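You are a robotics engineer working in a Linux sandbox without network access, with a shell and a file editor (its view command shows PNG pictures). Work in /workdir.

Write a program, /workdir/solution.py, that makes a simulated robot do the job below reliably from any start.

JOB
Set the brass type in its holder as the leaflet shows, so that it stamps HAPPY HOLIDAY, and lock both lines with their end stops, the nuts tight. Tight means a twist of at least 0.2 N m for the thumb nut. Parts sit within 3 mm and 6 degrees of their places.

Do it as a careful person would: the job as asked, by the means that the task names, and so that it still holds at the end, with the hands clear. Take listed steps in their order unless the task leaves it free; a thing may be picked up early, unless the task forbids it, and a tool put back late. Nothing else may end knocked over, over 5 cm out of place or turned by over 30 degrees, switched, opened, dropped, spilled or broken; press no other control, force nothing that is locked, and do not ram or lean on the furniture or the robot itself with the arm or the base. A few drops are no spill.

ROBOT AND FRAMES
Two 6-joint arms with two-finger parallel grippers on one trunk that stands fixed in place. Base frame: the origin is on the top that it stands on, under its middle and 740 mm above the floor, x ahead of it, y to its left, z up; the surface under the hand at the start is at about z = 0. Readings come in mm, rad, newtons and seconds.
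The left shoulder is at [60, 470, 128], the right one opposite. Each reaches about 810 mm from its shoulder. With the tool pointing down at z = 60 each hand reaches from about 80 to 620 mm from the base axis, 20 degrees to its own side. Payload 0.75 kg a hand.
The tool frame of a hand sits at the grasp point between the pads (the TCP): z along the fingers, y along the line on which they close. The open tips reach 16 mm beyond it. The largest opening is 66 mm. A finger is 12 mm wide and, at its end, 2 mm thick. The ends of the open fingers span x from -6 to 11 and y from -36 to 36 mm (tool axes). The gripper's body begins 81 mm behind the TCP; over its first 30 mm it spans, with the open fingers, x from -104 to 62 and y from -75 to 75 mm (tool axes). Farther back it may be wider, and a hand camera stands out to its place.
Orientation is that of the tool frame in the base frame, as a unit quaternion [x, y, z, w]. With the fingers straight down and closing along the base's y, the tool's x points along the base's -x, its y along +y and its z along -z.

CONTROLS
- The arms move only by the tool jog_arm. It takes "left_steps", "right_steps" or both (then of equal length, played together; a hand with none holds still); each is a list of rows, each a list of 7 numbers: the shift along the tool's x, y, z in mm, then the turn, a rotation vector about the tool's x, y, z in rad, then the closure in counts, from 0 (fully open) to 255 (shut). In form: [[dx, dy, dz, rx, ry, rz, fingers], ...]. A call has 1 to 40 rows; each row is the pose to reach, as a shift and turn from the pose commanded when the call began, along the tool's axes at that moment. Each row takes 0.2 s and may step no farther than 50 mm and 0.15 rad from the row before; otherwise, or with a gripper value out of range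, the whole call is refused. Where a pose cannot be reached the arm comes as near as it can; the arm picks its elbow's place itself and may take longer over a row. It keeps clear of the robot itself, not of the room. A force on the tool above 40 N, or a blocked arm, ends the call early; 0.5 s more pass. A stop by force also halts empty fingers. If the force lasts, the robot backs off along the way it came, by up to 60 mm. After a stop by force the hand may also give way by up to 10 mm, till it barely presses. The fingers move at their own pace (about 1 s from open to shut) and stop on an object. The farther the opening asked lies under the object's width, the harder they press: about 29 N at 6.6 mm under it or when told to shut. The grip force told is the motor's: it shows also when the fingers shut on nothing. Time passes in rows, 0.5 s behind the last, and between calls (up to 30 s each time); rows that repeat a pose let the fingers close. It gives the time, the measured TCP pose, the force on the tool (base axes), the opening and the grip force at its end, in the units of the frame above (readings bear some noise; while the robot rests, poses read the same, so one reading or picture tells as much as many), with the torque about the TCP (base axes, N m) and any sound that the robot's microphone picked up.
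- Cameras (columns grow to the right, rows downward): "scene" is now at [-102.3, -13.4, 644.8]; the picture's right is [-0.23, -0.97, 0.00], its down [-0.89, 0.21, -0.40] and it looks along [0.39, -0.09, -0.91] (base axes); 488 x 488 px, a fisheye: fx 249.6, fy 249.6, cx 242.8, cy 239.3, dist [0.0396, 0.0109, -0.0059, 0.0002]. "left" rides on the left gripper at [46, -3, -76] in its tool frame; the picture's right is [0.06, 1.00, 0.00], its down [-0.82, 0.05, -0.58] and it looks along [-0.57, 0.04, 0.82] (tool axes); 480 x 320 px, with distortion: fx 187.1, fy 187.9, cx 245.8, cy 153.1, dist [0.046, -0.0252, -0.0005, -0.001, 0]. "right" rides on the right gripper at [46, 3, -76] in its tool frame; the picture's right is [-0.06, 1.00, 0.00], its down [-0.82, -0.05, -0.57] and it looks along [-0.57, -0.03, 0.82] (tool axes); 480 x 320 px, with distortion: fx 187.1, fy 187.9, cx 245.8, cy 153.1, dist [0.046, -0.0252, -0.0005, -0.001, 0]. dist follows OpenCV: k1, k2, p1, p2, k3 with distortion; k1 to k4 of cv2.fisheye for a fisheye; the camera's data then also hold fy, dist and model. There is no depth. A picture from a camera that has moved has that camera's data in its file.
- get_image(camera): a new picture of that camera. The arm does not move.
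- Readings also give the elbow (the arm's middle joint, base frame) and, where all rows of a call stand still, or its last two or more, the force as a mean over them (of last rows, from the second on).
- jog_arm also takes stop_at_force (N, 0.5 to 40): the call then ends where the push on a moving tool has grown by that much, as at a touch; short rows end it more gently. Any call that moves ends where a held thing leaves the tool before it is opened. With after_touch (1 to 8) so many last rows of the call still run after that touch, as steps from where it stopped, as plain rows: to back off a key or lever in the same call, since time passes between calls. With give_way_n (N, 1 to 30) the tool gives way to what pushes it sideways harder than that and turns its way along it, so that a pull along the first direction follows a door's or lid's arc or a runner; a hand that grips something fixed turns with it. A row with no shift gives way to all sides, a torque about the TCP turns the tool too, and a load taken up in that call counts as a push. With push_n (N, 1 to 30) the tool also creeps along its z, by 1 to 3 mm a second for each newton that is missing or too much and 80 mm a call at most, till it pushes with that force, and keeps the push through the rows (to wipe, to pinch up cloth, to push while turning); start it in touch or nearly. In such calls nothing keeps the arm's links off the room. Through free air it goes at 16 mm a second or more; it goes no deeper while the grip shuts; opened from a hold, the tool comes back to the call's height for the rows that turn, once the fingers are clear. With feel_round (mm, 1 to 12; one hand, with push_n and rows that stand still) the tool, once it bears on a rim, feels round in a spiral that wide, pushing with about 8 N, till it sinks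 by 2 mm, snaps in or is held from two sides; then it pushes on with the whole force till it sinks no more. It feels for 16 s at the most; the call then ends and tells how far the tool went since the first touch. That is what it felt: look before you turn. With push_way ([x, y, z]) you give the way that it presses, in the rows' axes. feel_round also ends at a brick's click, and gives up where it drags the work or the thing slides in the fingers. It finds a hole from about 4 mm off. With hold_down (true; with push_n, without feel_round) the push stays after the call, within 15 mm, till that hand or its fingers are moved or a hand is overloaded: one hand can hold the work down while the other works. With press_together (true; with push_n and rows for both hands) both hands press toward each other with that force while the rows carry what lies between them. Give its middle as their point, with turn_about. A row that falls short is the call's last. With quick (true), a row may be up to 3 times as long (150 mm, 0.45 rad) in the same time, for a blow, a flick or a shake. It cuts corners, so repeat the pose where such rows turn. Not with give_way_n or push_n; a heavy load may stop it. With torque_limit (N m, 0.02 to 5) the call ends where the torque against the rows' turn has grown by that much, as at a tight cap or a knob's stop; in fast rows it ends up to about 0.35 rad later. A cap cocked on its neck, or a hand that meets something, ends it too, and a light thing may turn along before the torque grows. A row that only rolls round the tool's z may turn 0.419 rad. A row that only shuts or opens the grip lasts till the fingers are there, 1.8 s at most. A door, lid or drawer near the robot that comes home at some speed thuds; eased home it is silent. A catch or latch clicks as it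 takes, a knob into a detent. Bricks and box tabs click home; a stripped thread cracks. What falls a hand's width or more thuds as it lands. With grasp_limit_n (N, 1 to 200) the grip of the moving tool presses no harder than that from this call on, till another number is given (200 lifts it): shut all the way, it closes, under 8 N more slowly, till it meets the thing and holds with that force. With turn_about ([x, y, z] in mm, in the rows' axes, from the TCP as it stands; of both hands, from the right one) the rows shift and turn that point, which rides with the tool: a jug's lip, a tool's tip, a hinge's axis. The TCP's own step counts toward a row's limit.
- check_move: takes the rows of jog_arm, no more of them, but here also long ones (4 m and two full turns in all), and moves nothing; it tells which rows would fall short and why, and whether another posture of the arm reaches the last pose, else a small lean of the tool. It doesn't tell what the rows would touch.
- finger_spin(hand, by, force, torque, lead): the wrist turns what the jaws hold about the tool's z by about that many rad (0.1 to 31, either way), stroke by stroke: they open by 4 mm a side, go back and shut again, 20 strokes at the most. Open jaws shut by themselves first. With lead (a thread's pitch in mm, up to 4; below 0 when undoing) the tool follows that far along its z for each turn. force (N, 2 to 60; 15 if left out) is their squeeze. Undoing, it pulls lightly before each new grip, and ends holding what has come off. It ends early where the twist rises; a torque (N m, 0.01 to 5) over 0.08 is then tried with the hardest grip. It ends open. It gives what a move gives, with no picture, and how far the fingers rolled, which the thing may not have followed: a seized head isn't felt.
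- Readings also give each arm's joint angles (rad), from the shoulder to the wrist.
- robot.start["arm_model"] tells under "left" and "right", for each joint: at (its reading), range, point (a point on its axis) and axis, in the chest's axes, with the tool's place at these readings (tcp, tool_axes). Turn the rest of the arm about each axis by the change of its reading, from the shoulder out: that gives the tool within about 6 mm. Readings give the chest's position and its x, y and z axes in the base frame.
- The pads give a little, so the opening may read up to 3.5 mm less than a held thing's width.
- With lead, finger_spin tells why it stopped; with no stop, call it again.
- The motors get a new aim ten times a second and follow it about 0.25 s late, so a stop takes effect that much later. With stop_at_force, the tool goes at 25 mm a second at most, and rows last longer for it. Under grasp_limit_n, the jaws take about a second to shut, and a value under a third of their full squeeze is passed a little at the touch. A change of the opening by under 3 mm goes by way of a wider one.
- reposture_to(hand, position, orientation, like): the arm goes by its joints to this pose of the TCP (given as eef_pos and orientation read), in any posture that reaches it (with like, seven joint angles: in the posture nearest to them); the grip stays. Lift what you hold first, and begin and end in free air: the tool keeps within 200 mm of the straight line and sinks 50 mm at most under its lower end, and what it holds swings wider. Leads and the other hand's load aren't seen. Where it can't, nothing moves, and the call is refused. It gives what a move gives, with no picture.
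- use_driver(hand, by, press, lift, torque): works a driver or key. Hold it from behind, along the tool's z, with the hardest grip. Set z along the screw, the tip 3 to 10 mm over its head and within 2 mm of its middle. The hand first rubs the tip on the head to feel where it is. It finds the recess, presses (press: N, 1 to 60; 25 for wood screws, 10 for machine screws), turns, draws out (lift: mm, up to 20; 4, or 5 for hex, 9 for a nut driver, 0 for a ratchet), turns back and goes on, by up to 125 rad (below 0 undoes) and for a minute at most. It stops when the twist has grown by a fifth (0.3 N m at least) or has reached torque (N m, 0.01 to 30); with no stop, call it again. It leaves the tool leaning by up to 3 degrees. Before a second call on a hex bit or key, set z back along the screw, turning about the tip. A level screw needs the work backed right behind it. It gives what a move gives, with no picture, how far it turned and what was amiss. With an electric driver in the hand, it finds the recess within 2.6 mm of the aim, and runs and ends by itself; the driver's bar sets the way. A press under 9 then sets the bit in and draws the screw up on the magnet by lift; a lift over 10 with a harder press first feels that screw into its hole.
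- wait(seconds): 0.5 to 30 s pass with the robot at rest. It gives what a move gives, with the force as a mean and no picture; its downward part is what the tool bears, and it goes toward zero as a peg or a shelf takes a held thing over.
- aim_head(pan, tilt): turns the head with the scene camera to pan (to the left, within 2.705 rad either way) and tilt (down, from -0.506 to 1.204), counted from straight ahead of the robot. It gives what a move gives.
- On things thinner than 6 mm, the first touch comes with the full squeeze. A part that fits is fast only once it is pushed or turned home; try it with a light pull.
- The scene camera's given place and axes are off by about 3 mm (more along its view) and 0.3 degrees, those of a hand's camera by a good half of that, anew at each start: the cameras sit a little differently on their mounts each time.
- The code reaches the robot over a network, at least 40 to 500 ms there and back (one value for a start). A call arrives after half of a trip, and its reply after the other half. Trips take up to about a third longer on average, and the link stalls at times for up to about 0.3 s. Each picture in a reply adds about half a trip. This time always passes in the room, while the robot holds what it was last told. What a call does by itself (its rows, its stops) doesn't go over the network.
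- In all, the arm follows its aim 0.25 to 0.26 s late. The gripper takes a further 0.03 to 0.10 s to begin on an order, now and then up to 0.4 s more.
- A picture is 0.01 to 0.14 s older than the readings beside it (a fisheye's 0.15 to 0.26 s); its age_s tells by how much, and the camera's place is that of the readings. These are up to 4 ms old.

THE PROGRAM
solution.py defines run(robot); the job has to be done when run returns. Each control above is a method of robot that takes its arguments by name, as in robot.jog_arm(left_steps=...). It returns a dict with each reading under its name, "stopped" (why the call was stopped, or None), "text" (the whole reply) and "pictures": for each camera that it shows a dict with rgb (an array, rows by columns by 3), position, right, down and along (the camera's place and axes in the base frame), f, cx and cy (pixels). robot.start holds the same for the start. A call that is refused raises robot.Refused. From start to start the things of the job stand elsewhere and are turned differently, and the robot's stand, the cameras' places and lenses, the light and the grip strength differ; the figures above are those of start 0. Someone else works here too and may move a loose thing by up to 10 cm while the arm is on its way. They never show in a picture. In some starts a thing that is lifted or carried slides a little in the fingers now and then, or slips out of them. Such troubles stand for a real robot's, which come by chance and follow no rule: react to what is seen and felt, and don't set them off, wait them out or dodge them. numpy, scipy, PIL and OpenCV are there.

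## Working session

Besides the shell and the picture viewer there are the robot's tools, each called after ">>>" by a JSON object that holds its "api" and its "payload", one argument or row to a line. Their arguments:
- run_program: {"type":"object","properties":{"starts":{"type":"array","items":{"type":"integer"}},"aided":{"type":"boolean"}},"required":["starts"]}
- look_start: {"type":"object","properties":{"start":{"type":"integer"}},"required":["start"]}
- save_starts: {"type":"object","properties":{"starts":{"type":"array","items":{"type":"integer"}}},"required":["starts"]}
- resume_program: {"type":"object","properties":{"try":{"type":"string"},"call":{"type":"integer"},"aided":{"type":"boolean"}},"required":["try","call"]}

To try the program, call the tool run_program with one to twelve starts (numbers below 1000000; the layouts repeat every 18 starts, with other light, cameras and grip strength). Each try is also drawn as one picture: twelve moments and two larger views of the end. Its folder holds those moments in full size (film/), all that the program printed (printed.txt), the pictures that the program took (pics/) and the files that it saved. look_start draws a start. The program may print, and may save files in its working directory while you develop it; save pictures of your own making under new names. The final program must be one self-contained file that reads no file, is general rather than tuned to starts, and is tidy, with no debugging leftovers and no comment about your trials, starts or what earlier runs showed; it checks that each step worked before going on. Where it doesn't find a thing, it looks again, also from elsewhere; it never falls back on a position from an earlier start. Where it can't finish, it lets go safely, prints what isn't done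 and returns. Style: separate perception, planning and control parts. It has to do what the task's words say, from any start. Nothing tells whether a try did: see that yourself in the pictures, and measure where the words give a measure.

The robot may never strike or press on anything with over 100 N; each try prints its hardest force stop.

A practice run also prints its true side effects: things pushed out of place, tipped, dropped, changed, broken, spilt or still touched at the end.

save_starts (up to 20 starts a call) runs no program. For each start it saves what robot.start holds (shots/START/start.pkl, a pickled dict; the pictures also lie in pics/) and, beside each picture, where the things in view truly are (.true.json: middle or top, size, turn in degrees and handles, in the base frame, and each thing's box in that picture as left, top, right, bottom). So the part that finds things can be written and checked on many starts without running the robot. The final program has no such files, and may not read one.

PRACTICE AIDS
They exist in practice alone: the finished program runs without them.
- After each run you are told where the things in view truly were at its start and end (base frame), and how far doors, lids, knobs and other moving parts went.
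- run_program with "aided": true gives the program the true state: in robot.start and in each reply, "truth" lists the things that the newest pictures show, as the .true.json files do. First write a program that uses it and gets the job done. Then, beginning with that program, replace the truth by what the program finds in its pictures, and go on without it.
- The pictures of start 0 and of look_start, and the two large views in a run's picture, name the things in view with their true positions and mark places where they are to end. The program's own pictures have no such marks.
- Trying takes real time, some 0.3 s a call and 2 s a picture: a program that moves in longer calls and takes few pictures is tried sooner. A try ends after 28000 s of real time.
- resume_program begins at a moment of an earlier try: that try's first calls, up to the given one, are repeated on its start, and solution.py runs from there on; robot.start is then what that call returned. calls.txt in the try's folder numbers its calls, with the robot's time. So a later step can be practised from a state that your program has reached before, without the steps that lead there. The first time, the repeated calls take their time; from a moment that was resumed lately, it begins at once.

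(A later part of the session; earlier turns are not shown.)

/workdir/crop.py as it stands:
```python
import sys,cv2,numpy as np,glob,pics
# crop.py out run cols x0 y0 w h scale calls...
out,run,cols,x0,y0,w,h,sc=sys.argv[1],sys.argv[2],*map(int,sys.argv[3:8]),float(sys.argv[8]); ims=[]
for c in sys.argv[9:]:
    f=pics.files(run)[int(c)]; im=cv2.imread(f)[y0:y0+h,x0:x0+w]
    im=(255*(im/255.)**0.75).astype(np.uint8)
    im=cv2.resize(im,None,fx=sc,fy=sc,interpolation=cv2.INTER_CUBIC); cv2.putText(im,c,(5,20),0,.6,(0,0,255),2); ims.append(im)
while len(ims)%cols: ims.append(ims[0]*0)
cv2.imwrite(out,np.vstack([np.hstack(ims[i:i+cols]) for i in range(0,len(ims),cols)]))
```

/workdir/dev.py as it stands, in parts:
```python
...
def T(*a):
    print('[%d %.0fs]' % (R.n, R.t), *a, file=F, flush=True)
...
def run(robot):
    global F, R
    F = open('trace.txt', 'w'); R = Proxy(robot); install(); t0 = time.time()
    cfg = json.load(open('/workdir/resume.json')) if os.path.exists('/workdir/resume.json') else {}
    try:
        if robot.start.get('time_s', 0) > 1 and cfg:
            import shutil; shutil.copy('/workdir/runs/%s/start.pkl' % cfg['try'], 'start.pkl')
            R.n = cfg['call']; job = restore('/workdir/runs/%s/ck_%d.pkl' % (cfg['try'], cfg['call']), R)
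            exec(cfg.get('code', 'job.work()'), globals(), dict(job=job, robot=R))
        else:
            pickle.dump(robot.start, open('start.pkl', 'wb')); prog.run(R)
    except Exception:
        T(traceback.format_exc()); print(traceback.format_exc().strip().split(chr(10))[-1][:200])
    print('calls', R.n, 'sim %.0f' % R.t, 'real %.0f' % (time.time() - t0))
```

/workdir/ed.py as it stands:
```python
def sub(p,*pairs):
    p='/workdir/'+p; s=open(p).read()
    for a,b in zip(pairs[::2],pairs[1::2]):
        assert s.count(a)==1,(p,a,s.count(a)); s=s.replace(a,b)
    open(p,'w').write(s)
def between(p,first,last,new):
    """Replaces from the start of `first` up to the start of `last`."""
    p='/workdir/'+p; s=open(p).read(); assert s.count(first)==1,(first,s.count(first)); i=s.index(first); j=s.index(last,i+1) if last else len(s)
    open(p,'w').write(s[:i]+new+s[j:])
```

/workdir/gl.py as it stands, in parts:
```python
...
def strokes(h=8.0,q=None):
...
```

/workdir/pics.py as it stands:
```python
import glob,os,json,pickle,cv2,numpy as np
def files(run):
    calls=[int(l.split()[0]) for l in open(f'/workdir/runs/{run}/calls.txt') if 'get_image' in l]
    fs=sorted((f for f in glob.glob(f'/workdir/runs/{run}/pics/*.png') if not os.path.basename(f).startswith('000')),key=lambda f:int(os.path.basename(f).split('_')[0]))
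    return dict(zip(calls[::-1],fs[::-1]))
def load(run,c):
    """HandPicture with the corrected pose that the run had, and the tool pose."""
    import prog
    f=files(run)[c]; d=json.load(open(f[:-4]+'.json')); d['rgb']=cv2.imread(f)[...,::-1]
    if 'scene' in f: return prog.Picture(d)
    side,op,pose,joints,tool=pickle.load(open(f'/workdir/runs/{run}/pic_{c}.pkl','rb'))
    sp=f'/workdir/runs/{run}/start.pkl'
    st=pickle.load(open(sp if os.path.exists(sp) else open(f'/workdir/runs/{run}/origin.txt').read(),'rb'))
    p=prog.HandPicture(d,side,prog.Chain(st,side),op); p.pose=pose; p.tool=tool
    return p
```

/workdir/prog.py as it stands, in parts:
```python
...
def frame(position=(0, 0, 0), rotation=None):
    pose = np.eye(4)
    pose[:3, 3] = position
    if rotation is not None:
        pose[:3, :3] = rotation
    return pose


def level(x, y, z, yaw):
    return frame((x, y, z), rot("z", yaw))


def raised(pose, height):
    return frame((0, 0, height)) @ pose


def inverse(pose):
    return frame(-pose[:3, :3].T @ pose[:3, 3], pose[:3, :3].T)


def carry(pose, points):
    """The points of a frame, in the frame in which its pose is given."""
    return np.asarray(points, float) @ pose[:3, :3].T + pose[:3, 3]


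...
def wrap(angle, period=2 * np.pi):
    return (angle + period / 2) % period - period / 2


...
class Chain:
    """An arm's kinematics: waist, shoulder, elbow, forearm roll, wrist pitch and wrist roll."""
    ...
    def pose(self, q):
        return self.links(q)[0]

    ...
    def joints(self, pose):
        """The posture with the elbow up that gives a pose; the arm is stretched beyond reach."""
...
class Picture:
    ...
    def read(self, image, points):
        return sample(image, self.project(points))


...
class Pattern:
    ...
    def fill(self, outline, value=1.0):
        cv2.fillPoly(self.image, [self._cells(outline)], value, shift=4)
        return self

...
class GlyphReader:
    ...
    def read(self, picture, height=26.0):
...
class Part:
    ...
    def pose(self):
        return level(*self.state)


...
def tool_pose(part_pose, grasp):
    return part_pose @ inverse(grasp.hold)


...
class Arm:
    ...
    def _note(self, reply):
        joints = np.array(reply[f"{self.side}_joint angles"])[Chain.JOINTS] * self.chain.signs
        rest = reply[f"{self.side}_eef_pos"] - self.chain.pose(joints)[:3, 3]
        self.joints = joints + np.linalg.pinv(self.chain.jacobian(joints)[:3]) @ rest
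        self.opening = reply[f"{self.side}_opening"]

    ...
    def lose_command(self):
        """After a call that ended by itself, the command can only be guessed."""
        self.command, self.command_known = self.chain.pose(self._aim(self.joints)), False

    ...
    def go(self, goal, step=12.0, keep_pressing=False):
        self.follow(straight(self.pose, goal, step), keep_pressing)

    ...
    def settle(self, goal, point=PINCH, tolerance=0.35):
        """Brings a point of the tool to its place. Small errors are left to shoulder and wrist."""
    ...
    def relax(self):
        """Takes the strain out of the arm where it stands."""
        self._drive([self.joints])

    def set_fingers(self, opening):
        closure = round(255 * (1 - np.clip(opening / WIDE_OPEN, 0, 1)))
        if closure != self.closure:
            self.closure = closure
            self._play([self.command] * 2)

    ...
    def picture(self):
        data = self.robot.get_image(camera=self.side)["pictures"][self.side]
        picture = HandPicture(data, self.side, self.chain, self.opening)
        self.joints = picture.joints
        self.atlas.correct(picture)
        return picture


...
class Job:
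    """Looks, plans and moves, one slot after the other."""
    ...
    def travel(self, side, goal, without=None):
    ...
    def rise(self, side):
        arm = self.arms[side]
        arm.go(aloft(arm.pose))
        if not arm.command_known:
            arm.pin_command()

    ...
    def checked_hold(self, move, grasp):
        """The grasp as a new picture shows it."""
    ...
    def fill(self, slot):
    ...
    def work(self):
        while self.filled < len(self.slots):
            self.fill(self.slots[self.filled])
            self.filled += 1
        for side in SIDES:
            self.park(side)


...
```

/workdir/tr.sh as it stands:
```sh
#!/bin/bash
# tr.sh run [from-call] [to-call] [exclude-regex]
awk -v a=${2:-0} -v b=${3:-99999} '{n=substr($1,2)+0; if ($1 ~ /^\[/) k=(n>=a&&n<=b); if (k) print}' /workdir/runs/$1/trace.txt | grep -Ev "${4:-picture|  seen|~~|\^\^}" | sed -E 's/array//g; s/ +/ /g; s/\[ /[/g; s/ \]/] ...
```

```bash
cd /workdir; W=420 ./tr.sh 011_start3 0 999 "  seen" ; tail -26 runs/011_start3/calls.txt; ls runs/011_start3/pics; cat runs/011_start3/printed.txt | tail -5
```

```text
[102 0s] === checkpoint 16 nut
[102 0s] pick left nut standing [183.7 205.7 12.] yaw -0 tilt 0 gap 7 cost 0.0 final
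[104 379s] picture left [185.5 203.7 85.5] yaw 120
[106 384s] go z 34.0 miss [0.51 0.13 0.25] [-0.19 0.07 0.14] F [0.1, -0.9, -2.0] op 40.1
[106 384s] settle [0.13 -0.51 0.25] -> [0.13 -0.51 0.25] [-0.19 0.07 0.14] n 0
[107 387s] go z 18.0 miss [1.53 -0.74 -0.42] [-0.07 0.06 -0.18] F [-1.4, 4.0, -1.3] op 40.1
[109 390s] settle [-0.74 -1.53 -0.42] -> [-0.2 -0.04 -0.79] [0.27 -0.13 0.19] n 2
[111 392s] picture left [184.1 205.5 18.8] yaw 120
[111 392s] in hand ('0.90', ([-0.18, 0.02, 0.]), ([0., 0., 0.]))
[111 392s] held opening 24.7 hold-plan [0.05 0. 0.8] [-0. 0.17 0.]
[113 397s] picture left [339.2 170. 61.6] yaw 150
[113 397s] in hand ('0.88', ([0.06, -0.08, 0.]), ([0., 0., 0.]))
[114 400s] go z 50.8 miss [0.7 0.77 1.35] [-0.27 -0.18 -0.16] F [-0.6, 0.6, -1.5] op 24.7
[117 404s] settle [0.79 -0.74 1.36] -> [0.1 -0.01 0.3] [-0.15 0.04 0.04] n 3
[118 407s] go z 46.8 miss [0.16 0.17 0.46] [-0.06 -0.23 0.04] F [-3.8, 3.4, 0.3] op 24.7
[119 407s] picture left [338.9 169.3 46.3] yaw 150
[120 471s] REPLY finger_spin None | fingers rolled: 6.667 / strokes: 4
[121 471s] picture left [341. 166. 40.2] yaw -19
[122 537s] REPLY finger_spin the twist at the wrist rose to the torque asked for | fingers rolled: 0.559 / strokes: 2 / stopped: the twist at the wrist rose to the torque asked for
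[123 537s] picture left [327.6 166.6 30.6] yaw 69
[127 542s] picture left [336.2 164.1 82.6] yaw 69
102 374.7 s get_image
103 379.2 s jog_arm
104 379.3 s get_image
105 381.2 s jog_arm
106 384.2 s jog_arm
107 386.7 s jog_arm
108 388.5 s jog_arm
109 390.4 s jog_arm
110 391.6 s jog_arm
111 391.8 s get_image
112 396.9 s jog_arm
113 397.0 s get_image
114 399.5 s jog_arm
115 401.2 s jog_arm
116 402.9 s jog_arm
117 404.5 s jog_arm
118 406.6 s jog_arm
119 406.7 s get_image
120 471.1 s finger_spin
121 471.2 s get_image
122 537.1 s finger_spin
123 537.2 s get_image
124 540.3 s jog_arm
125 541.2 s reposture_to
126 542.2 s jog_arm
127 542.4 s get_image
132_left.json
132_left.png
135_left.json
135_left.png
142_left.json
142_left.png
144_left.json
144_left.png
151_left.json
151_left.png
154_left.json
154_left.png
157_left.json
157_left.png
161_left.json
161_left.png
[-6.5   5.36  0.51] 65.7
[ 8.71  1.06 10.2 ] 61.7
calls 127 sim 542 real 158
```

```bash
cd /workdir; python3 crop.py v/a.png 011_start3 3 0 0 480 320 1.2 111 113 119 121 123 127; grep -v "^left_\|^right_" runs/011_start3/printed.txt | head; ls runs/011_start3/film
```

```text
[-6.5   5.36  0.51] 65.7
[ 8.71  1.06 10.2 ] 61.7
calls 127 sim 542 real 158
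00_0s.png
01_27s.png
02_55s.png
03_78s.png
04_106s.png
05_132s.png
06_186s.png
07_223s.png
08_277s.png
09_333s.png
10_400s.png
11_542s.png
```

View /workdir/v/a.png

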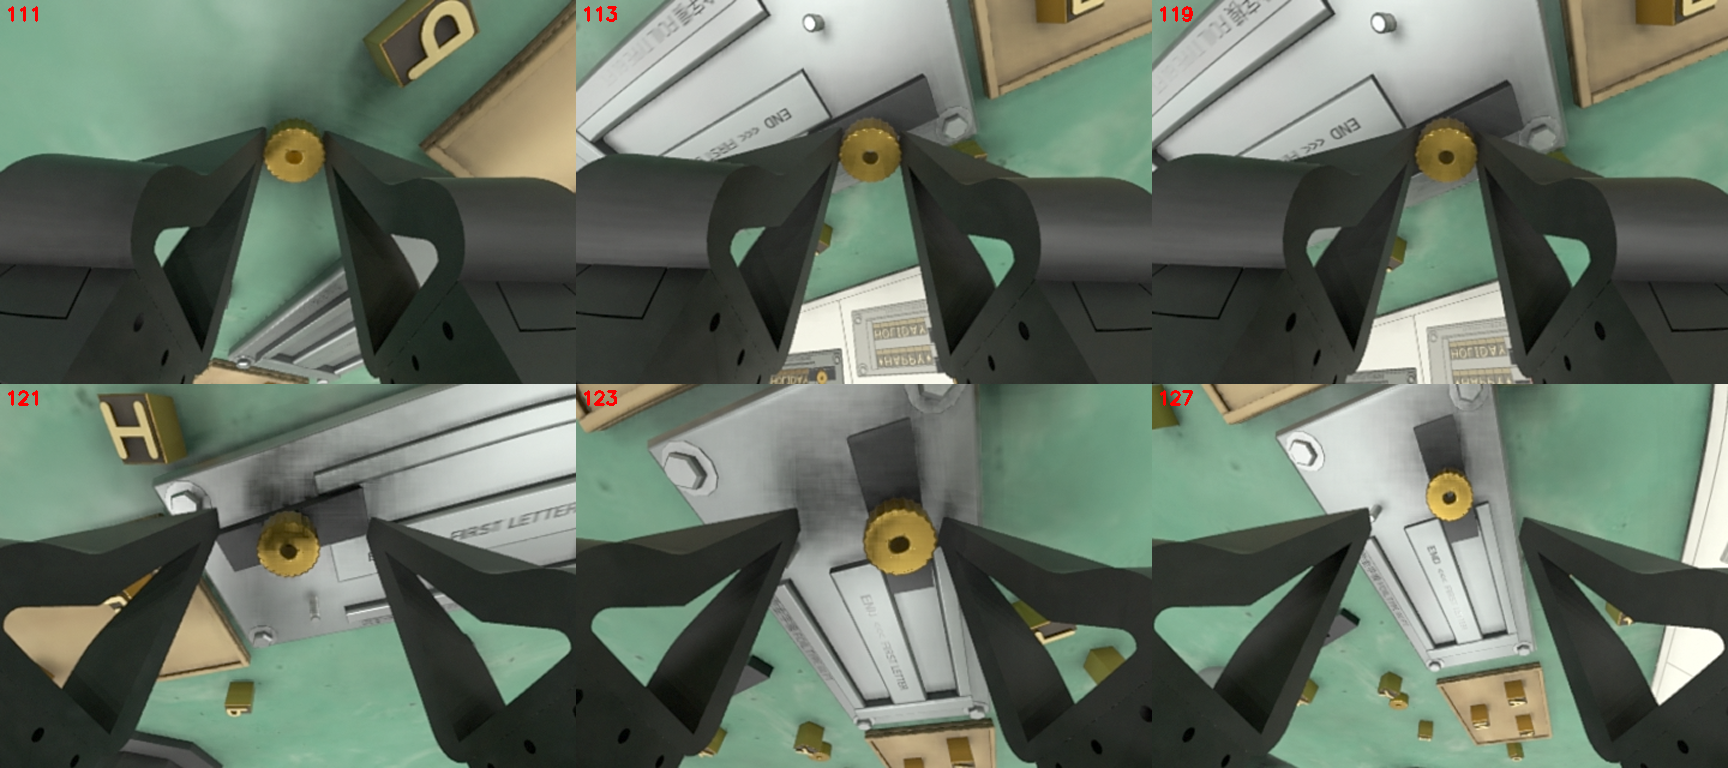

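```bash
cd /workdir; python3 - <<'E'
import pickle,numpy as np
from prog import *
st=pickle.load(open('runs/010_start3/start.pkl','rb'))
print(Chain(st,'left').limits, Chain(st,'right').limits)
E
cat > x_nut.py <<'E'
def roll(arm, angle, sink=0.0, step=0.4, **opt):
    n=int(np.ceil(abs(angle)/step))
    rows=[[0,0,sink*k/n,0,0,angle*k/n,arm.closure] for k in range(1,n+1)]
    j0=arm.joints.copy()
    rep=arm.robot.jog_arm(**{arm.side+'_steps':rows+[rows[-1]]*2},**opt); arm._note(rep)
    arm.command=arm.command@level(0,0,sink,angle)
    T('roll %.2f got %.3f'%(angle,arm.joints[5]-j0[5]),'q6 %.2f'%arm.joints[5],'lag',np.degrees(wrap(arm.chain.joints(arm.command)-arm.joints)),'F',rep[arm.side+'_contact_force'],'M',rep[arm.side+'_ft_torque'],'op',arm.opening,'pos',carry(inverse(job.atlas.holder.pose),carry(arm.pose,(0,0,12))))
    return rep
def set_nut(self, move, grasp, slot):
    arm=self.arms[move.side]; A=self.atlas
    def tool_at(z,q6):
        t=tool_pose(A.holder.pose@raised(slot.place,z),grasp)
        c=frame((0,0,0))
        for _ in range(2):
            t=tool_pose(A.holder.pose@raised(slot.place,z)@c,grasp)
            c=c@level(0,0,0,wrap(arm.chain.joints(t)[5]-q6))
        return tool_pose(A.holder.pose@raised(slot.place,z)@c,grasp)
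    Q=2.6
    self.travel(move.side,tool_at(22,-Q))
    grasp=self.checked_hold(move,grasp)
    foot=carry(grasp.hold,(0,0,-12))
    arm.go(tool_at(10,-Q),5); arm.settle(tool_at(10,-Q),foot,.25)
    arm.go(tool_at(3,-Q),2)
    T('down', carry(inverse(A.holder.pose),carry(arm.pose,grasp.hold[:3,3])))
    for i in range(9):
        rep=roll(arm,2*Q,0.8,0.3,torque_limit=0.25)
        top=carry(inverse(A.holder.pose),carry(arm.pose,grasp.hold[:3,3])); T('top',top)
        if rep['stopped']:
            arm.lose_command(); arm.picture()
            for k in range(3): roll(arm,0.03,0,0.01)
            break
        arm.relax(); arm.set_fingers(36); arm.picture()
        T('truth',[t['centre']+[t['yaw']] for t in R.truth if 'nut' in t['name']])
        roll(arm,-2*Q)
        arm.settle(tool_at(top[2]-34,-Q),foot,.5)
        arm.set_fingers(0)
    arm.lose_command()
    arm.set_fingers(40); self.rise(move.side); arm.set_fingers(66)
Job.set_nut=set_nut
job.filled=16; job.fill(job.slots[16])
E
python3 - <<'E'
from ed import *
sub('dev.py',"exec(cfg.get('code', 'job.work()'), globals(), dict(job=job, robot=R))","globals().update(job=job, robot=R); exec(cfg.get('code', 'job.work()'), globals())")
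E
echo '{"try":"010_start3","call":102,"code":"exec(open(\"/workdir/x_nut.py\").read())"}' > resume.json
```

```text
[[-3.05433 -1.81514  0.03491 -3.05433 -1.8326  -3.05433]
 [ 3.05433  1.22173  3.10669  3.05433  2.19911  3.05433]] [[-3.05433 -1.81514  0.03491 -3.05433 -1.8326  -3.05433]
 [ 3.05433  1.22173  3.10669  3.05433  2.19911  3.05433]]
```

>>> {"api": "resume_program", "payload": {
  "try": "010_start3",
  "call": 102,
  "aided": true
}}

```text
start 3: the program ran to its end; ended at 561 s after 94 calls; force stops 0; side effects: none; picture: runs/012_start3/film.png
truly, at the start (base frame, mm): brass star type middle [459.0, 19.0, 12.0], turned -2.0 degrees; brass type letter h middle [399.0, 212.0, 12.0], turned 74.0 degrees; brass type letter a middle [94.0, -18.0, 12.0], turned -5.0 degrees; brass type letter p middle [198.0, 261.0, 12.0], turned -17.0 degrees; brass type letter p middle [449.0, 371.0, 12.0], turned 69.0 degrees; brass type letter y middle [203.0, -38.0, 12.0], turned 25.0 degrees; brass star type middle [393.0, 542.0, 12.0], turned -87.0 degrees; brass type letter h middle [277.0, 412.0, 17.0], turned -91.0 degrees; brass type letter o middle [319.0, -302.0, 12.0], turned -149.0 degrees; brass type letter l middle [411.0, 86.0, 12.0], turned -72.0 degrees; brass type letter i middle [198.0, -174.0, 12.0], turned 56.0 degrees; brass type letter d middle [471.0, 247.0, 12.0], turned 93.0 degrees; brass type letter a middle [348.0, -93.0, 17.0], turned -90.0 degrees; brass type letter y middle [348.0, -189.0, 17.0], turned -90.0 degrees; end stop middle [182.0, 66.0, 5.0], turned -161.0 degrees; end stop middle [215.0, 10.0, 5.0], turned -171.0 degrees
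truly, at the end (base frame, mm): brass star type middle [459.0, 19.0, 12.0], turned -2.0 degrees; brass type letter h middle [399.0, 212.0, 12.0], turned 74.0 degrees; brass type letter a middle [94.0, -18.0, 12.0], turned -5.0 degrees; brass type letter p middle [198.0, 261.0, 12.0], turned -17.0 degrees; brass type letter p middle [449.0, 371.0, 12.0], turned 69.0 degrees; brass type letter y middle [203.0, -38.0, 12.0], turned 25.0 degrees; brass star type middle [393.0, 542.0, 12.0], turned -87.0 degrees; brass type letter h middle [277.0, 412.0, 17.0], turned -91.0 degrees; brass type letter o middle [319.0, -302.0, 12.0], turned -149.0 degrees; brass type letter l middle [411.0, 86.0, 12.0], turned -72.0 degrees; brass type letter a middle [348.0, -93.0, 17.0], turned -90.0 degrees; brass type letter y middle [348.0, -189.0, 17.0], turned -90.0 degrees; end stop middle [182.0, 66.0, 5.0], turned -161.0 degrees; end stop middle [345.0, 169.0, 17.0], turned 89.0 degrees; thumb nut middle [345.0, 169.0, 28.0], turned -7.0 degrees; thumb nut middle [191.0, -88.0, 6.0], turned 110.0 degrees
calls 196 sim 561 real 216
```

```bash
cd /workdir; W=260 ./tr.sh $(ls runs | tail -1) 112 999
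```

```text
[112 403s] in hand None
[113 405s] go z 49.8 miss [1.18 0.23 0.33] [-0.2 -0.14 -0.15] F [-4.6, 4.9, -1.2] op 24.9
[119 415s] settle [0.25 -1.2 0.32] -> [-0.86 -0.52 -0.34] [-0.16 0.15 0.06] n 6
[120 417s] go z 42.8 miss [-0.57 -0.12 -2.65] [0.17 -0.02 0.08] F [0.3, -0.5, 5.9] op 24.9
[120 417s] down [-145.84 25.12 39.64]
[121 422s] roll 5.20 got 5.194 q6 2.59 lag [-0.07 -0.61 -0.22 0.08 -0.42 0.15] F [-3.1, 4.3, 1.5] M [-0.16, -0.02, 0.0] op 24.9 pos [-146.16 25.46 32.74]
[121 422s] top [-146.22 25.28 38.94]
[124 425s] truth [[345.0, 169.0, 33.0, 71.0], [191.0, -88.0, 6.0, 110.0]]
[125 429s] roll -5.20 got -5.193 q6 -2.60 lag [-0.01 -0.85 -0.36 0.05 -0.06 -0.46] F [-0.8, 0.8, -1.6] M [0.05, 0.02, -0.03] op 36.2 pos [-145.84 25.67 33.13]
[131 439s] settle [-0.64 0.4 -0.39] -> [0.7 -0.25 -0.96] [-0.04 -0.34 -0.12] n 6
[133 445s] roll 5.20 got 5.194 q6 2.59 lag [-0.04 -0.8 -0.46 0.21 -0.15 0.44] F [1.7, -2.6, 1.0] M [0.28, 0.22, 0.05] op 24.9 pos [-146.32 24.47 32.88]
[133 445s] top [-146.38 24.32 39.08]
[136 447s] truth [[345.0, 169.0, 32.0, 134.0], [191.0, -88.0, 6.0, 110.0]]
[137 451s] roll -5.20 got -5.199 q6 -2.61 lag [0.01 -0.85 -0.41 -0.16 0.19 -0.23] F [0.1, -0.1, -1.0] M [-0.15, -0.16, -0.01] op 36.1 pos [-145.92 25.45 33.04]
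[140 456s] settle [-0.4 0.33 -0.15] -> [-0.08 0.2 -0.27] [0.17 -0.13 0.08] n 3
[142 462s] roll 5.20 got 5.196 q6 2.59 lag [-0.09 -0.84 -0.41 0.15 0.02 0.25] F [-0.1, -1.1, 0.3] M [0.11, 0.1, 0.03] op 24.8 pos [-146.09 25.42 32.74]
[142 462s] top [-146.17 25.25 38.95]
[145 465s] truth [[345.0, 169.0, 31.0, -163.0], [191.0, -88.0, 6.0, 110.0]]
[146 469s] roll -5.20 got -5.199 q6 -2.60 lag [0.03 -0.84 -0.38 0.13 0.15 -0.23] F [3.3, -1.9, 0.4] M [0.14, 0.16, 0.03] op 35.7 pos [-144.93 25.65 33.11]
[152 479s] settle [-0.62 1.35 -0.37] -> [-1.16 1.13 -0.45] [0.58 0.11 -0.18] n 6
[154 485s] roll 5.20 got 5.195 q6 2.59 lag [-0.06 -0.88 -0.31 0.03 -0.04 0.37] F [-0.6, -0.9, -0.5] M [0.02, 0.08, 0.1] op 24.6 pos [-145.95 25.8 32.74]
[154 485s] top [-146.04 25.64 38.94]
[157 488s] truth [[345.0, 169.0, 30.0, -100.0], [191.0, -88.0, 6.0, 110.0]]
[158 492s] roll -5.20 got -5.204 q6 -2.61 lag [0.01 -0.85 -0.35 0. -0.19 0.11] F [-1.4, 1.5, -0.9] M [-0.08, -0.01, 0.01] op 35.7 pos [-145.95 25.7 33.15]
[160 495s] settle [-0.64 0.31 -0.4] -> [0.23 -0.22 -0.64] [0.28 -0.4 -0.06] n 2
[162 501s] roll 5.20 got 5.200 q6 2.60 lag [0.03 -0.84 -0.34 -0.04 -0.28 0.22] F [-1.1, 0.9, -0.1] M [0.13, 0.05, 0.07] op 24.6 pos [-146.37 24.84 32.99]
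[162 501s] top [-146.45 24.7 39.19]
[165 504s] truth [[345.0, 169.0, 30.0, -36.0], [191.0, -88.0, 6.0, 110.0]]
[166 508s] roll -5.20 got -5.198 q6 -2.60 lag [0. -0.84 -0.42 -0.06 -0.06 -0.23] F [0.7, -0.1, -1.4] M [-0.07, 0.0, 0.0] op 35.5 pos [-146.48 24.95 33.18]
[166 508s] settle [0.12 -0.24 -0.19] -> [0.12 -0.24 -0.19] [0.24 -0.37 0.1] n 0
[168 514s] roll 5.20 got 5.192 q6 2.60 lag [0.02 -0.85 -0.38 0.01 -0.09 0.23] F [1.6, -2.4, 0.0] M [0.21, 0.15, 0.05] op 24.2 pos [-146.17 24.85 32.48]
[168 514s] top [-146.25 24.71 38.68]
[171 516s] truth [[345.0, 169.0, 29.0, 28.0], [191.0, -88.0, 6.0, 110.0]]
[172 520s] roll -5.20 got -5.192 q6 -2.60 lag [-0.03 -0.85 -0.29 -0.01 -0.09 -0.57] F [1.4, -2.9, -0.6] M [0.13, 0.05, -0.06] op 36.5 pos [-145.86 25.47 33.17]
[175 526s] settle [-0.4 0.4 -0.68] -> [-0.22 -0.27 0.38] [0.11 -0.54 -0.09] n 3
[177 532s] roll 5.20 got 5.191 q6 2.59 lag [-0.01 -0.95 -0.31 -0. -0.21 0.57] F [1.2, -2.7, -0.4] M [0.17, 0.17, 0.09] op 24.5 pos [-146.31 25.11 31.61]
[177 532s] top [-146.36 24.98 37.81]
[180 534s] truth [[345.0, 169.0, 28.0, 90.0], [191.0, -88.0, 6.0, 110.0]]
[181 538s] roll -5.20 got -5.198 q6 -2.60 lag [0.01 -0.84 -0.38 -0.05 -0.25 -0.23] F [-1.1, 1.4, -2.1] M [-0.06, -0.11, -0.09] op 36.3 pos [-146.73 24.89 32.02]
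[185 545s] settle [0.21 -0.51 -0.41] -> [0.21 -0.19 -0.81] [0.04 -0.63 0.06] n 4
[187 549s] REPLY jog_arm stopped in row 10 (left hand): the torque grew by the amount asked; the commanded pose is now the measured one | stopped in row 10 (left hand): the torque grew by the amount asked; the commanded pose is now the measured one
[187 549s] roll 5.20 got 2.276 q6 -0.32 lag [0.15 -0.76 -0.48 0.09 -1.12 167.58] F [-2.2, 1.5, 4.5] M [0.19, 0.16, -0.28] op 24.2 pos [-148.33 21.31 31.96]
[187 549s] top [-148.16 21.63 38.15]
[189 551s] roll 0.03 got -0.002 q6 -0.33 lag [-0. -0.85 -0.45 0. -0. 2.01] F [-3.6, 3.1, 4.0] M [0.15, 0.27, -0.02] op 23.9 pos [-148.32 21.32 31.95]
[190 553s] roll 0.03 got 0.005 q6 -0.32 lag [-0. -0.84 -0.47 0. 0.02 3.44] F [-3.0, 2.6, 4.0] M [0.27, 0.18, 0.18] op 23.9 pos [-148.32 21.33 31.95]
[191 554s] roll 0.03 got 0.023 q6 -0.30 lag [-0.03 -0.8 -0.54 0.04 0.15 3.84] F [-3.1, 3.2, 3.4] M [0.31, 0.18, 0.21] op 23.9 pos [-148.3 21.44 31.94]
```

```bash
cd /workdir
python3 - <<'E'
s=open('/workdir/x_nut.py').read()
i=s.index("    for i in range(9):"); j=s.index("Job.set_nut")
s=s[:i]+'''    z=6
    for i in range(9):
        rep=roll(arm,2*Q,0.8,0.41,torque_limit=0.12); z-=0.83
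        if rep['stopped']:
            arm.lose_command(); break
        arm.set_fingers(40)
        roll(arm,-2*Q)
        arm.go(tool_at(z-1,-Q))
        arm.set_fingers(0)
    arm.set_fingers(44); self.rise(move.side); arm.picture()
    T('truth',[t['centre']+[t['yaw']] for t in R.truth if 'nut' in t['name']])
    self.travel(move.side,tool_at(22,-1)); arm.go(tool_at(-1,-1),4); arm.settle(tool_at(-1,-1),foot,.6); arm.set_fingers(0)
    for k in range(24):
        roll(arm,0.03,0,0.015)
        if k%6==5:
            arm.picture(); T('truth',[t['centre']+[t['yaw']] for t in R.truth if 'nut' in t['name']])
    arm.relax()
    arm.set_fingers(40); self.rise(move.side); arm.set_fingers(66)
'''+s[j:]
open('/workdir/x_nut.py','w').write(s)
E
```

```text
(no output)
```

>>> {"api": "resume_program", "payload": {
  "try": "010_start3",
  "call": 102,
  "aided": true
}}

```text
start 3: the program ran to its end; ended at 567 s after 96 calls; force stops 0; side effects: none; picture: runs/013_start3/film.png
truly, at the start (base frame, mm): brass star type middle [459.0, 19.0, 12.0], turned -2.0 degrees; brass type letter h middle [399.0, 212.0, 12.0], turned 74.0 degrees; brass type letter a middle [94.0, -18.0, 12.0], turned -5.0 degrees; brass type letter p middle [198.0, 261.0, 12.0], turned -17.0 degrees; brass type letter p middle [449.0, 371.0, 12.0], turned 69.0 degrees; brass type letter y middle [203.0, -38.0, 12.0], turned 25.0 degrees; brass star type middle [393.0, 542.0, 12.0], turned -87.0 degrees; brass type letter h middle [277.0, 412.0, 17.0], turned -91.0 degrees; brass type letter o middle [319.0, -302.0, 12.0], turned -149.0 degrees; brass type letter l middle [411.0, 86.0, 12.0], turned -72.0 degrees; brass type letter i middle [198.0, -174.0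, 12.0], turned 56.0 degrees; brass type letter d middle [471.0, 247.0, 12.0], turned 93.0 degrees; brass type letter a middle [348.0, -93.0, 17.0], turned -90.0 degrees; brass type letter y middle [348.0, -189.0, 17.0], turned -90.0 degrees; end stop middle [182.0, 66.0, 5.0], turned -161.0 degrees; end stop middle [215.0, 10.0, 5.0], turned -171.0 degrees
truly, at the end (base frame, mm): brass star type middle [459.0, 19.0, 12.0], turned -2.0 degrees; brass type letter h middle [399.0, 212.0, 12.0], turned 74.0 degrees; brass type letter a middle [94.0, -18.0, 12.0], turned -5.0 degrees; brass type letter p middle [198.0, 261.0, 12.0], turned -17.0 degrees; brass type letter p middle [449.0, 371.0, 12.0], turned 69.0 degrees; brass type letter y middle [203.0, -38.0, 12.0], turned 25.0 degrees; brass star type middle [393.0, 542.0, 12.0], turned -87.0 degrees; brass type letter h middle [277.0, 412.0, 17.0], turned -91.0 degrees; brass type letter o middle [319.0, -302.0, 12.0], turned -149.0 degrees; brass type letter l middle [411.0, 86.0, 12.0], turned -72.0 degrees; brass type letter d middle [471.0, 247.0, 12.0], turned 93.0 degrees; brass type letter a middle [348.0, -93.0, 17.0], turned -90.0 degrees; brass type letter y middle [348.0, -189.0, 17.0], turned -90.0 degrees; end stop middle [182.0, 66.0, 5.0], turned -161.0 degrees; end stop middle [345.0, 169.0, 17.0], turned 89.0 degrees; thumb nut middle [345.0, 169.0, 28.0], turned -13.0 degrees
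calls 198 sim 567 real 244
```

```bash
cd /workdir; W=200 ./tr.sh $(ls runs | tail -1) 112 999 | sed -E 's/lag \[[^ ]+ [^ ]+ [^ ]+ [^ ]+ [^ ]+ /lag6 /; s/F \[[^]]*\] M \[[^ ]+ [^ ]+ /Mz /'
```

```text
[112 403s] in hand None
[113 406s] go z 50.2 miss [0.23 0.78 1.89] [-0.13 -0.07 0.01] F [1.4, -1.7, -1.4] op 24.9
[119 416s] settle [0.79 -0.24 1.89] -> [-0.2 0.65 -0.26] [0.16 0.18 -0.14] n 6
[120 418s] go z 43.2 miss [-0.73 0.09 -2.86] [0.27 0.26 0.17] F [-4.9, 5.6, -1.9] op 24.9
[120 418s] down [-145.7 24.9 39.84]
[121 423s] roll 5.20 got 5.194 q6 2.59 lag6 0.26] Mz 0.06] op 24.9 pos [-145.76 26. 33.06]
[123 428s] roll -5.20 got -5.195 q6 -2.60 lag6 -0.37] Mz -0.01] op 39.5 pos [-144.97 26.42 32.65]
[124 429s] go z 44.4 miss [-0.66 0.66 0.67] [-0.06 -0.04 0.23] F [-0.2, -1.0, -0.6] op 39.5
[126 436s] roll 5.20 got 5.191 q6 2.58 lag6 0.43] Mz 0.02] op 24.7 pos [-146.03 25.76 31.1]
[128 441s] roll -5.20 got -5.190 q6 -2.60 lag6 -0.31] Mz 0.01] op 39.9 pos [-145.79 25.34 31.31]
[129 442s] go z 43.6 miss [-1. -1.63 -0.91] [0.18 0.32 0.01] F [3.0, -3.2, 0.3] op 39.9
[131 449s] roll 5.20 got 5.194 q6 2.59 lag6 0.26] Mz 0.03] op 24.5 pos [-145.39 27.35 31.54]
[133 454s] roll -5.20 got -5.187 q6 -2.60 lag6 -0.6] Mz -0.05] op 40.7 pos [-146. 25.75 31.8]
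[134 456s] go z 42.7 miss [0.66 0.47 1.11] [-0.14 -0.08 0.11] F [-2.6, 1.8, -2.8] op 40.7
[136 462s] roll 5.20 got 5.194 q6 2.59 lag6 0.26] Mz 0.02] op 24.4 pos [-146.37 24.22 29.24]
[138 466s] roll -5.20 got -5.199 q6 -2.60 lag6 -0.31] Mz -0.03] op 40.2 pos [-145.73 25.35 30.1]
[139 468s] go z 41.9 miss [-0.18 -0.25 -0.11] [0.02 0.03 0.19] F [0.7, -0.1, -1.1] op 40.2
[141 473s] roll 5.20 got 5.196 q6 2.59 lag6 0.03] Mz 0.03] op 24.4 pos [-146.12 25.46 29.4]
[143 478s] roll -5.20 got -5.194 q6 -2.60 lag6 -0.31] Mz -0.01] op 40.4 pos [-146.24 25.57 29.6]
[144 480s] go z 41.1 miss [-0.68 0.79 0.44] [0.02 -0.16 0.31] F [-0.4, 1.5, -0.6] op 40.4
[146 486s] roll 5.20 got 5.196 q6 2.59 lag6 -0.08] Mz 0.0] op 24.3 pos [-145.95 25.76 27.9]
[148 491s] roll -5.20 got -5.195 q6 -2.60 lag6 -0.37] Mz 0.02] op 40.5 pos [-145.56 26.11 28.38]
[149 493s] go z 40.2 miss [2.21 1.08 1.7] [-0.37 -0.19 -0.29] F [-1.8, 2.6, -1.0] op 40.5
[151 499s] roll 5.20 got 5.192 q6 2.59 lag6 0.26] Mz 0.04] op 24.5 pos [-146.84 23.38 26.38]
[153 504s] roll -5.20 got -5.194 q6 -2.60 lag6 -0.2] Mz -0.01] op 40.2 pos [-145.67 25.38 26.7]
[154 505s] go z 39.4 miss [-0.68 0.12 -0.09] [0.1 0.06 0.01] F [-0.5, 0.0, -0.2] op 40.2
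[156 509s] REPLY jog_arm stopped in row 7 (left hand): the torque grew by the amount asked; the commanded pose is now the measured one | stopped in row 7 (left hand): the torque grew by the amount ask
[156 509s] roll 5.20 got 1.821 q6 -0.79 lag6 -166.36] Mz -0.28] op 23.2 pos [-146.56 18.4 27.1]
[160 514s] truth [[345.0, 169.0, 28.0, -10.0], [191.0, -88.0, 6.0, 110.0]]
[162 520s] go z 39.2 miss [0.56 0.45 1.6] [-0.03 0.05 -0.15] F [-0.9, 1.2, -0.7] op 44.1
[164 523s] settle [0.45 -0.57 1.6] -> [-0.49 -0.25 -0.35] [0.12 0.43 0.22] n 2
[166 526s] roll 0.03 got 0.014 q6 -0.99 lag6 0.57] Mz 0.14] op 24.7 pos [-146.22 25.26 27.55]
[167 528s] roll 0.03 got 0.021 q6 -0.97 lag6 1.09] Mz 0.13] op 24.6 pos [-146.21 25.47 27.54]
[168 529s] roll 0.03 got 0.023 q6 -0.95 lag6 1.49] Mz 0.18] op 24.5 pos [-146.23 25.27 27.54]
[169 530s] roll 0.03 got 0.024 q6 -0.92 lag6 1.83] Mz 0.36] op 24.5 pos [-146.23 25.27 27.54]
[170 532s] roll 0.03 got 0.025 q6 -0.90 lag6 2.12] Mz 0.33] op 24.5 pos [-146.13 25.17 27.54]
[171 533s] roll 0.03 got 0.023 q6 -0.87 lag6 2.52] Mz 0.34] op 24.5 pos [-146.13 24.97 27.55]
[172 533s] truth [[345.0, 169.0, 28.0, -10.0], [191.0, -88.0, 6.0, 110.0]]
[173 535s] roll 0.03 got 0.031 q6 -0.85 lag6 2.64] Mz 0.34] op 24.6 pos [-146.12 24.74 27.56]
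[174 536s] roll 0.03 got 0.026 q6 -0.82 lag6 2.87] Mz 0.39] op 24.6 pos [-146.12 24.43 27.56]
[175 538s] roll 0.03 got 0.043 q6 -0.78 lag6 2.12] Mz 0.34] op 24.5 pos [-146.12 24.01 27.48]
[176 539s] roll 0.03 got 0.025 q6 -0.75 lag6 2.41] Mz 0.33] op 24.8 pos [-146.23 23.79 27.49]
[177 541s] roll 0.03 got 0.040 q6 -0.71 lag6 1.83] Mz 0.33] op 24.9 pos [-146.28 23.43 27.51]
[178 542s] roll 0.03 got 0.026 q6 -0.69 lag6 2.06] Mz 0.32] op 24.8 pos [-146.55 23.07 27.61]
[179 542s] truth [[345.0, 169.0, 28.0, -11.0], [191.0, -88.0, 6.0, 110.0]]
[180 544s] roll 0.03 got 0.027 q6 -0.66 lag6 2.18] Mz 0.4] op 24.8 pos [-146.62 22.84 27.62]
[181 545s] roll 0.03 got 0.044 q6 -0.61 lag6 1.38] Mz 0.22] op 24.6 pos [-146.64 22.53 27.43]
[182 547s] roll 0.03 got 0.022 q6 -0.59 lag6 1.83] Mz 0.23] op 24.3 pos [-146.88 22.26 27.43]
[183 548s] roll 0.03 got 0.023 q6 -0.57 lag6 2.24] Mz 0.39] op 24.5 pos [-147.1 22.05 27.44]
[184 550s] roll 0.03 got 0.035 q6 -0.53 lag6 1.95] Mz 0.24] op 24.1 pos [-147.31 21.63 27.45]
[185 551s] roll 0.03 got 0.031 q6 -0.50 lag6 1.89] Mz 0.28] op 24.0 pos [-147.64 21.33 27.36]
[186 551s] truth [[345.0, 169.0, 28.0, -12.0], [191.0, -88.0, 6.0, 110.0]]
[187 553s] roll 0.03 got 0.031 q6 -0.47 lag6 1.89] Mz 0.23] op 23.9 pos [-147.72 21.21 27.36]
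[188 554s] roll 0.03 got 0.030 q6 -0.44 lag6 1.89] Mz 0.35] op 23.9 pos [-148.11 21.08 27.28]
[189 556s] roll 0.03 got 0.029 q6 -0.41 lag6 1.95] Mz 0.33] op 23.9 pos [-148.39 20.86 27.29]
[190 557s] roll 0.03 got 0.028 q6 -0.39 lag6 2.06] Mz 0.34] op 23.9 pos [-148.58 20.52 27.3]
[191 558s] roll 0.03 got 0.021 q6 -0.36 lag6 2.58] Mz 0.43] op 23.9 pos [-148.48 20.31 27.41]
[192 560s] roll 0.03 got 0.028 q6 -0.34 lag6 2.69] Mz 0.45] op 23.9 pos [-148.68 20.12 27.41]
[193 560s] truth [[345.0, 169.0, 28.0, -13.0], [191.0, -88.0, 6.0, 110.0]]
```

```bash
cd /workdir
ls runs/009_start1/pics | wc -l; grep -n "MISHAP\|REPLY\|checkpoint" runs/009_start1/trace.txt | cut -c1-150; python3 - <<'E'
import pics
print(sorted(pics.files('009_start1')))
import pickle
L=pickle.load(open('/workdir/runs/006_start4/log.pkl','rb')); print(type(L),len(L)); print(L[0].keys() if isinstance(L[0],dict) else type(L[0]))
E
ls runs/006_start4/pics | grep png | tr '\n' ' '
```

```text
98
47:[79 328s] === checkpoint 0 *
64:[100 381s] === checkpoint 1 H
81:[124 435s] === checkpoint 2 A
98:[155 501s] === checkpoint 3 P
115:[182 561s] === checkpoint 4 P
132:[204 617s] === checkpoint 5 Y
163:[252 757s] === checkpoint 6 *
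172:[269 792s] REPLY jog_arm stopped in row 9 (left hand): the held thing left the tool; the commanded pose is now the measured one | stopped in row 9
173:[269 792s] MISHAP the left arm stopped: stopped in row 9 (left hand): the held thing left the tool; the commanded pose is now the measured one
[9, 12, 15, 18, 21, 23, 26, 29, 33, 36, 39, 42, 44, 47, 51, 54, 59, 64, 68, 70, 72, 74, 76, 79, 82, 88, 100, 102, 108, 124, 126, 139, 155, 157, 166, 182, 184, 194, 204, 208, 216, 223, 228, 240, 252, 254]
<class 'dict'> 2
000_left.png 000_right.png 000_scene.png 007_scene.png 014_left.png 016_left.png 018_left.png 022_left.png 024_left.png 027_left.png 030_left.png 033_left.png 035_left.png 038_left.png 040_left.png 043_left.png 048_right.png 051_right.png 053_right.png 057_right.png 060_right.png 062_right.png 065_right.png 067_right.png Traceback (most recent call last):
  File "<stdin>", line 4, in <module>
KeyError: 0
```

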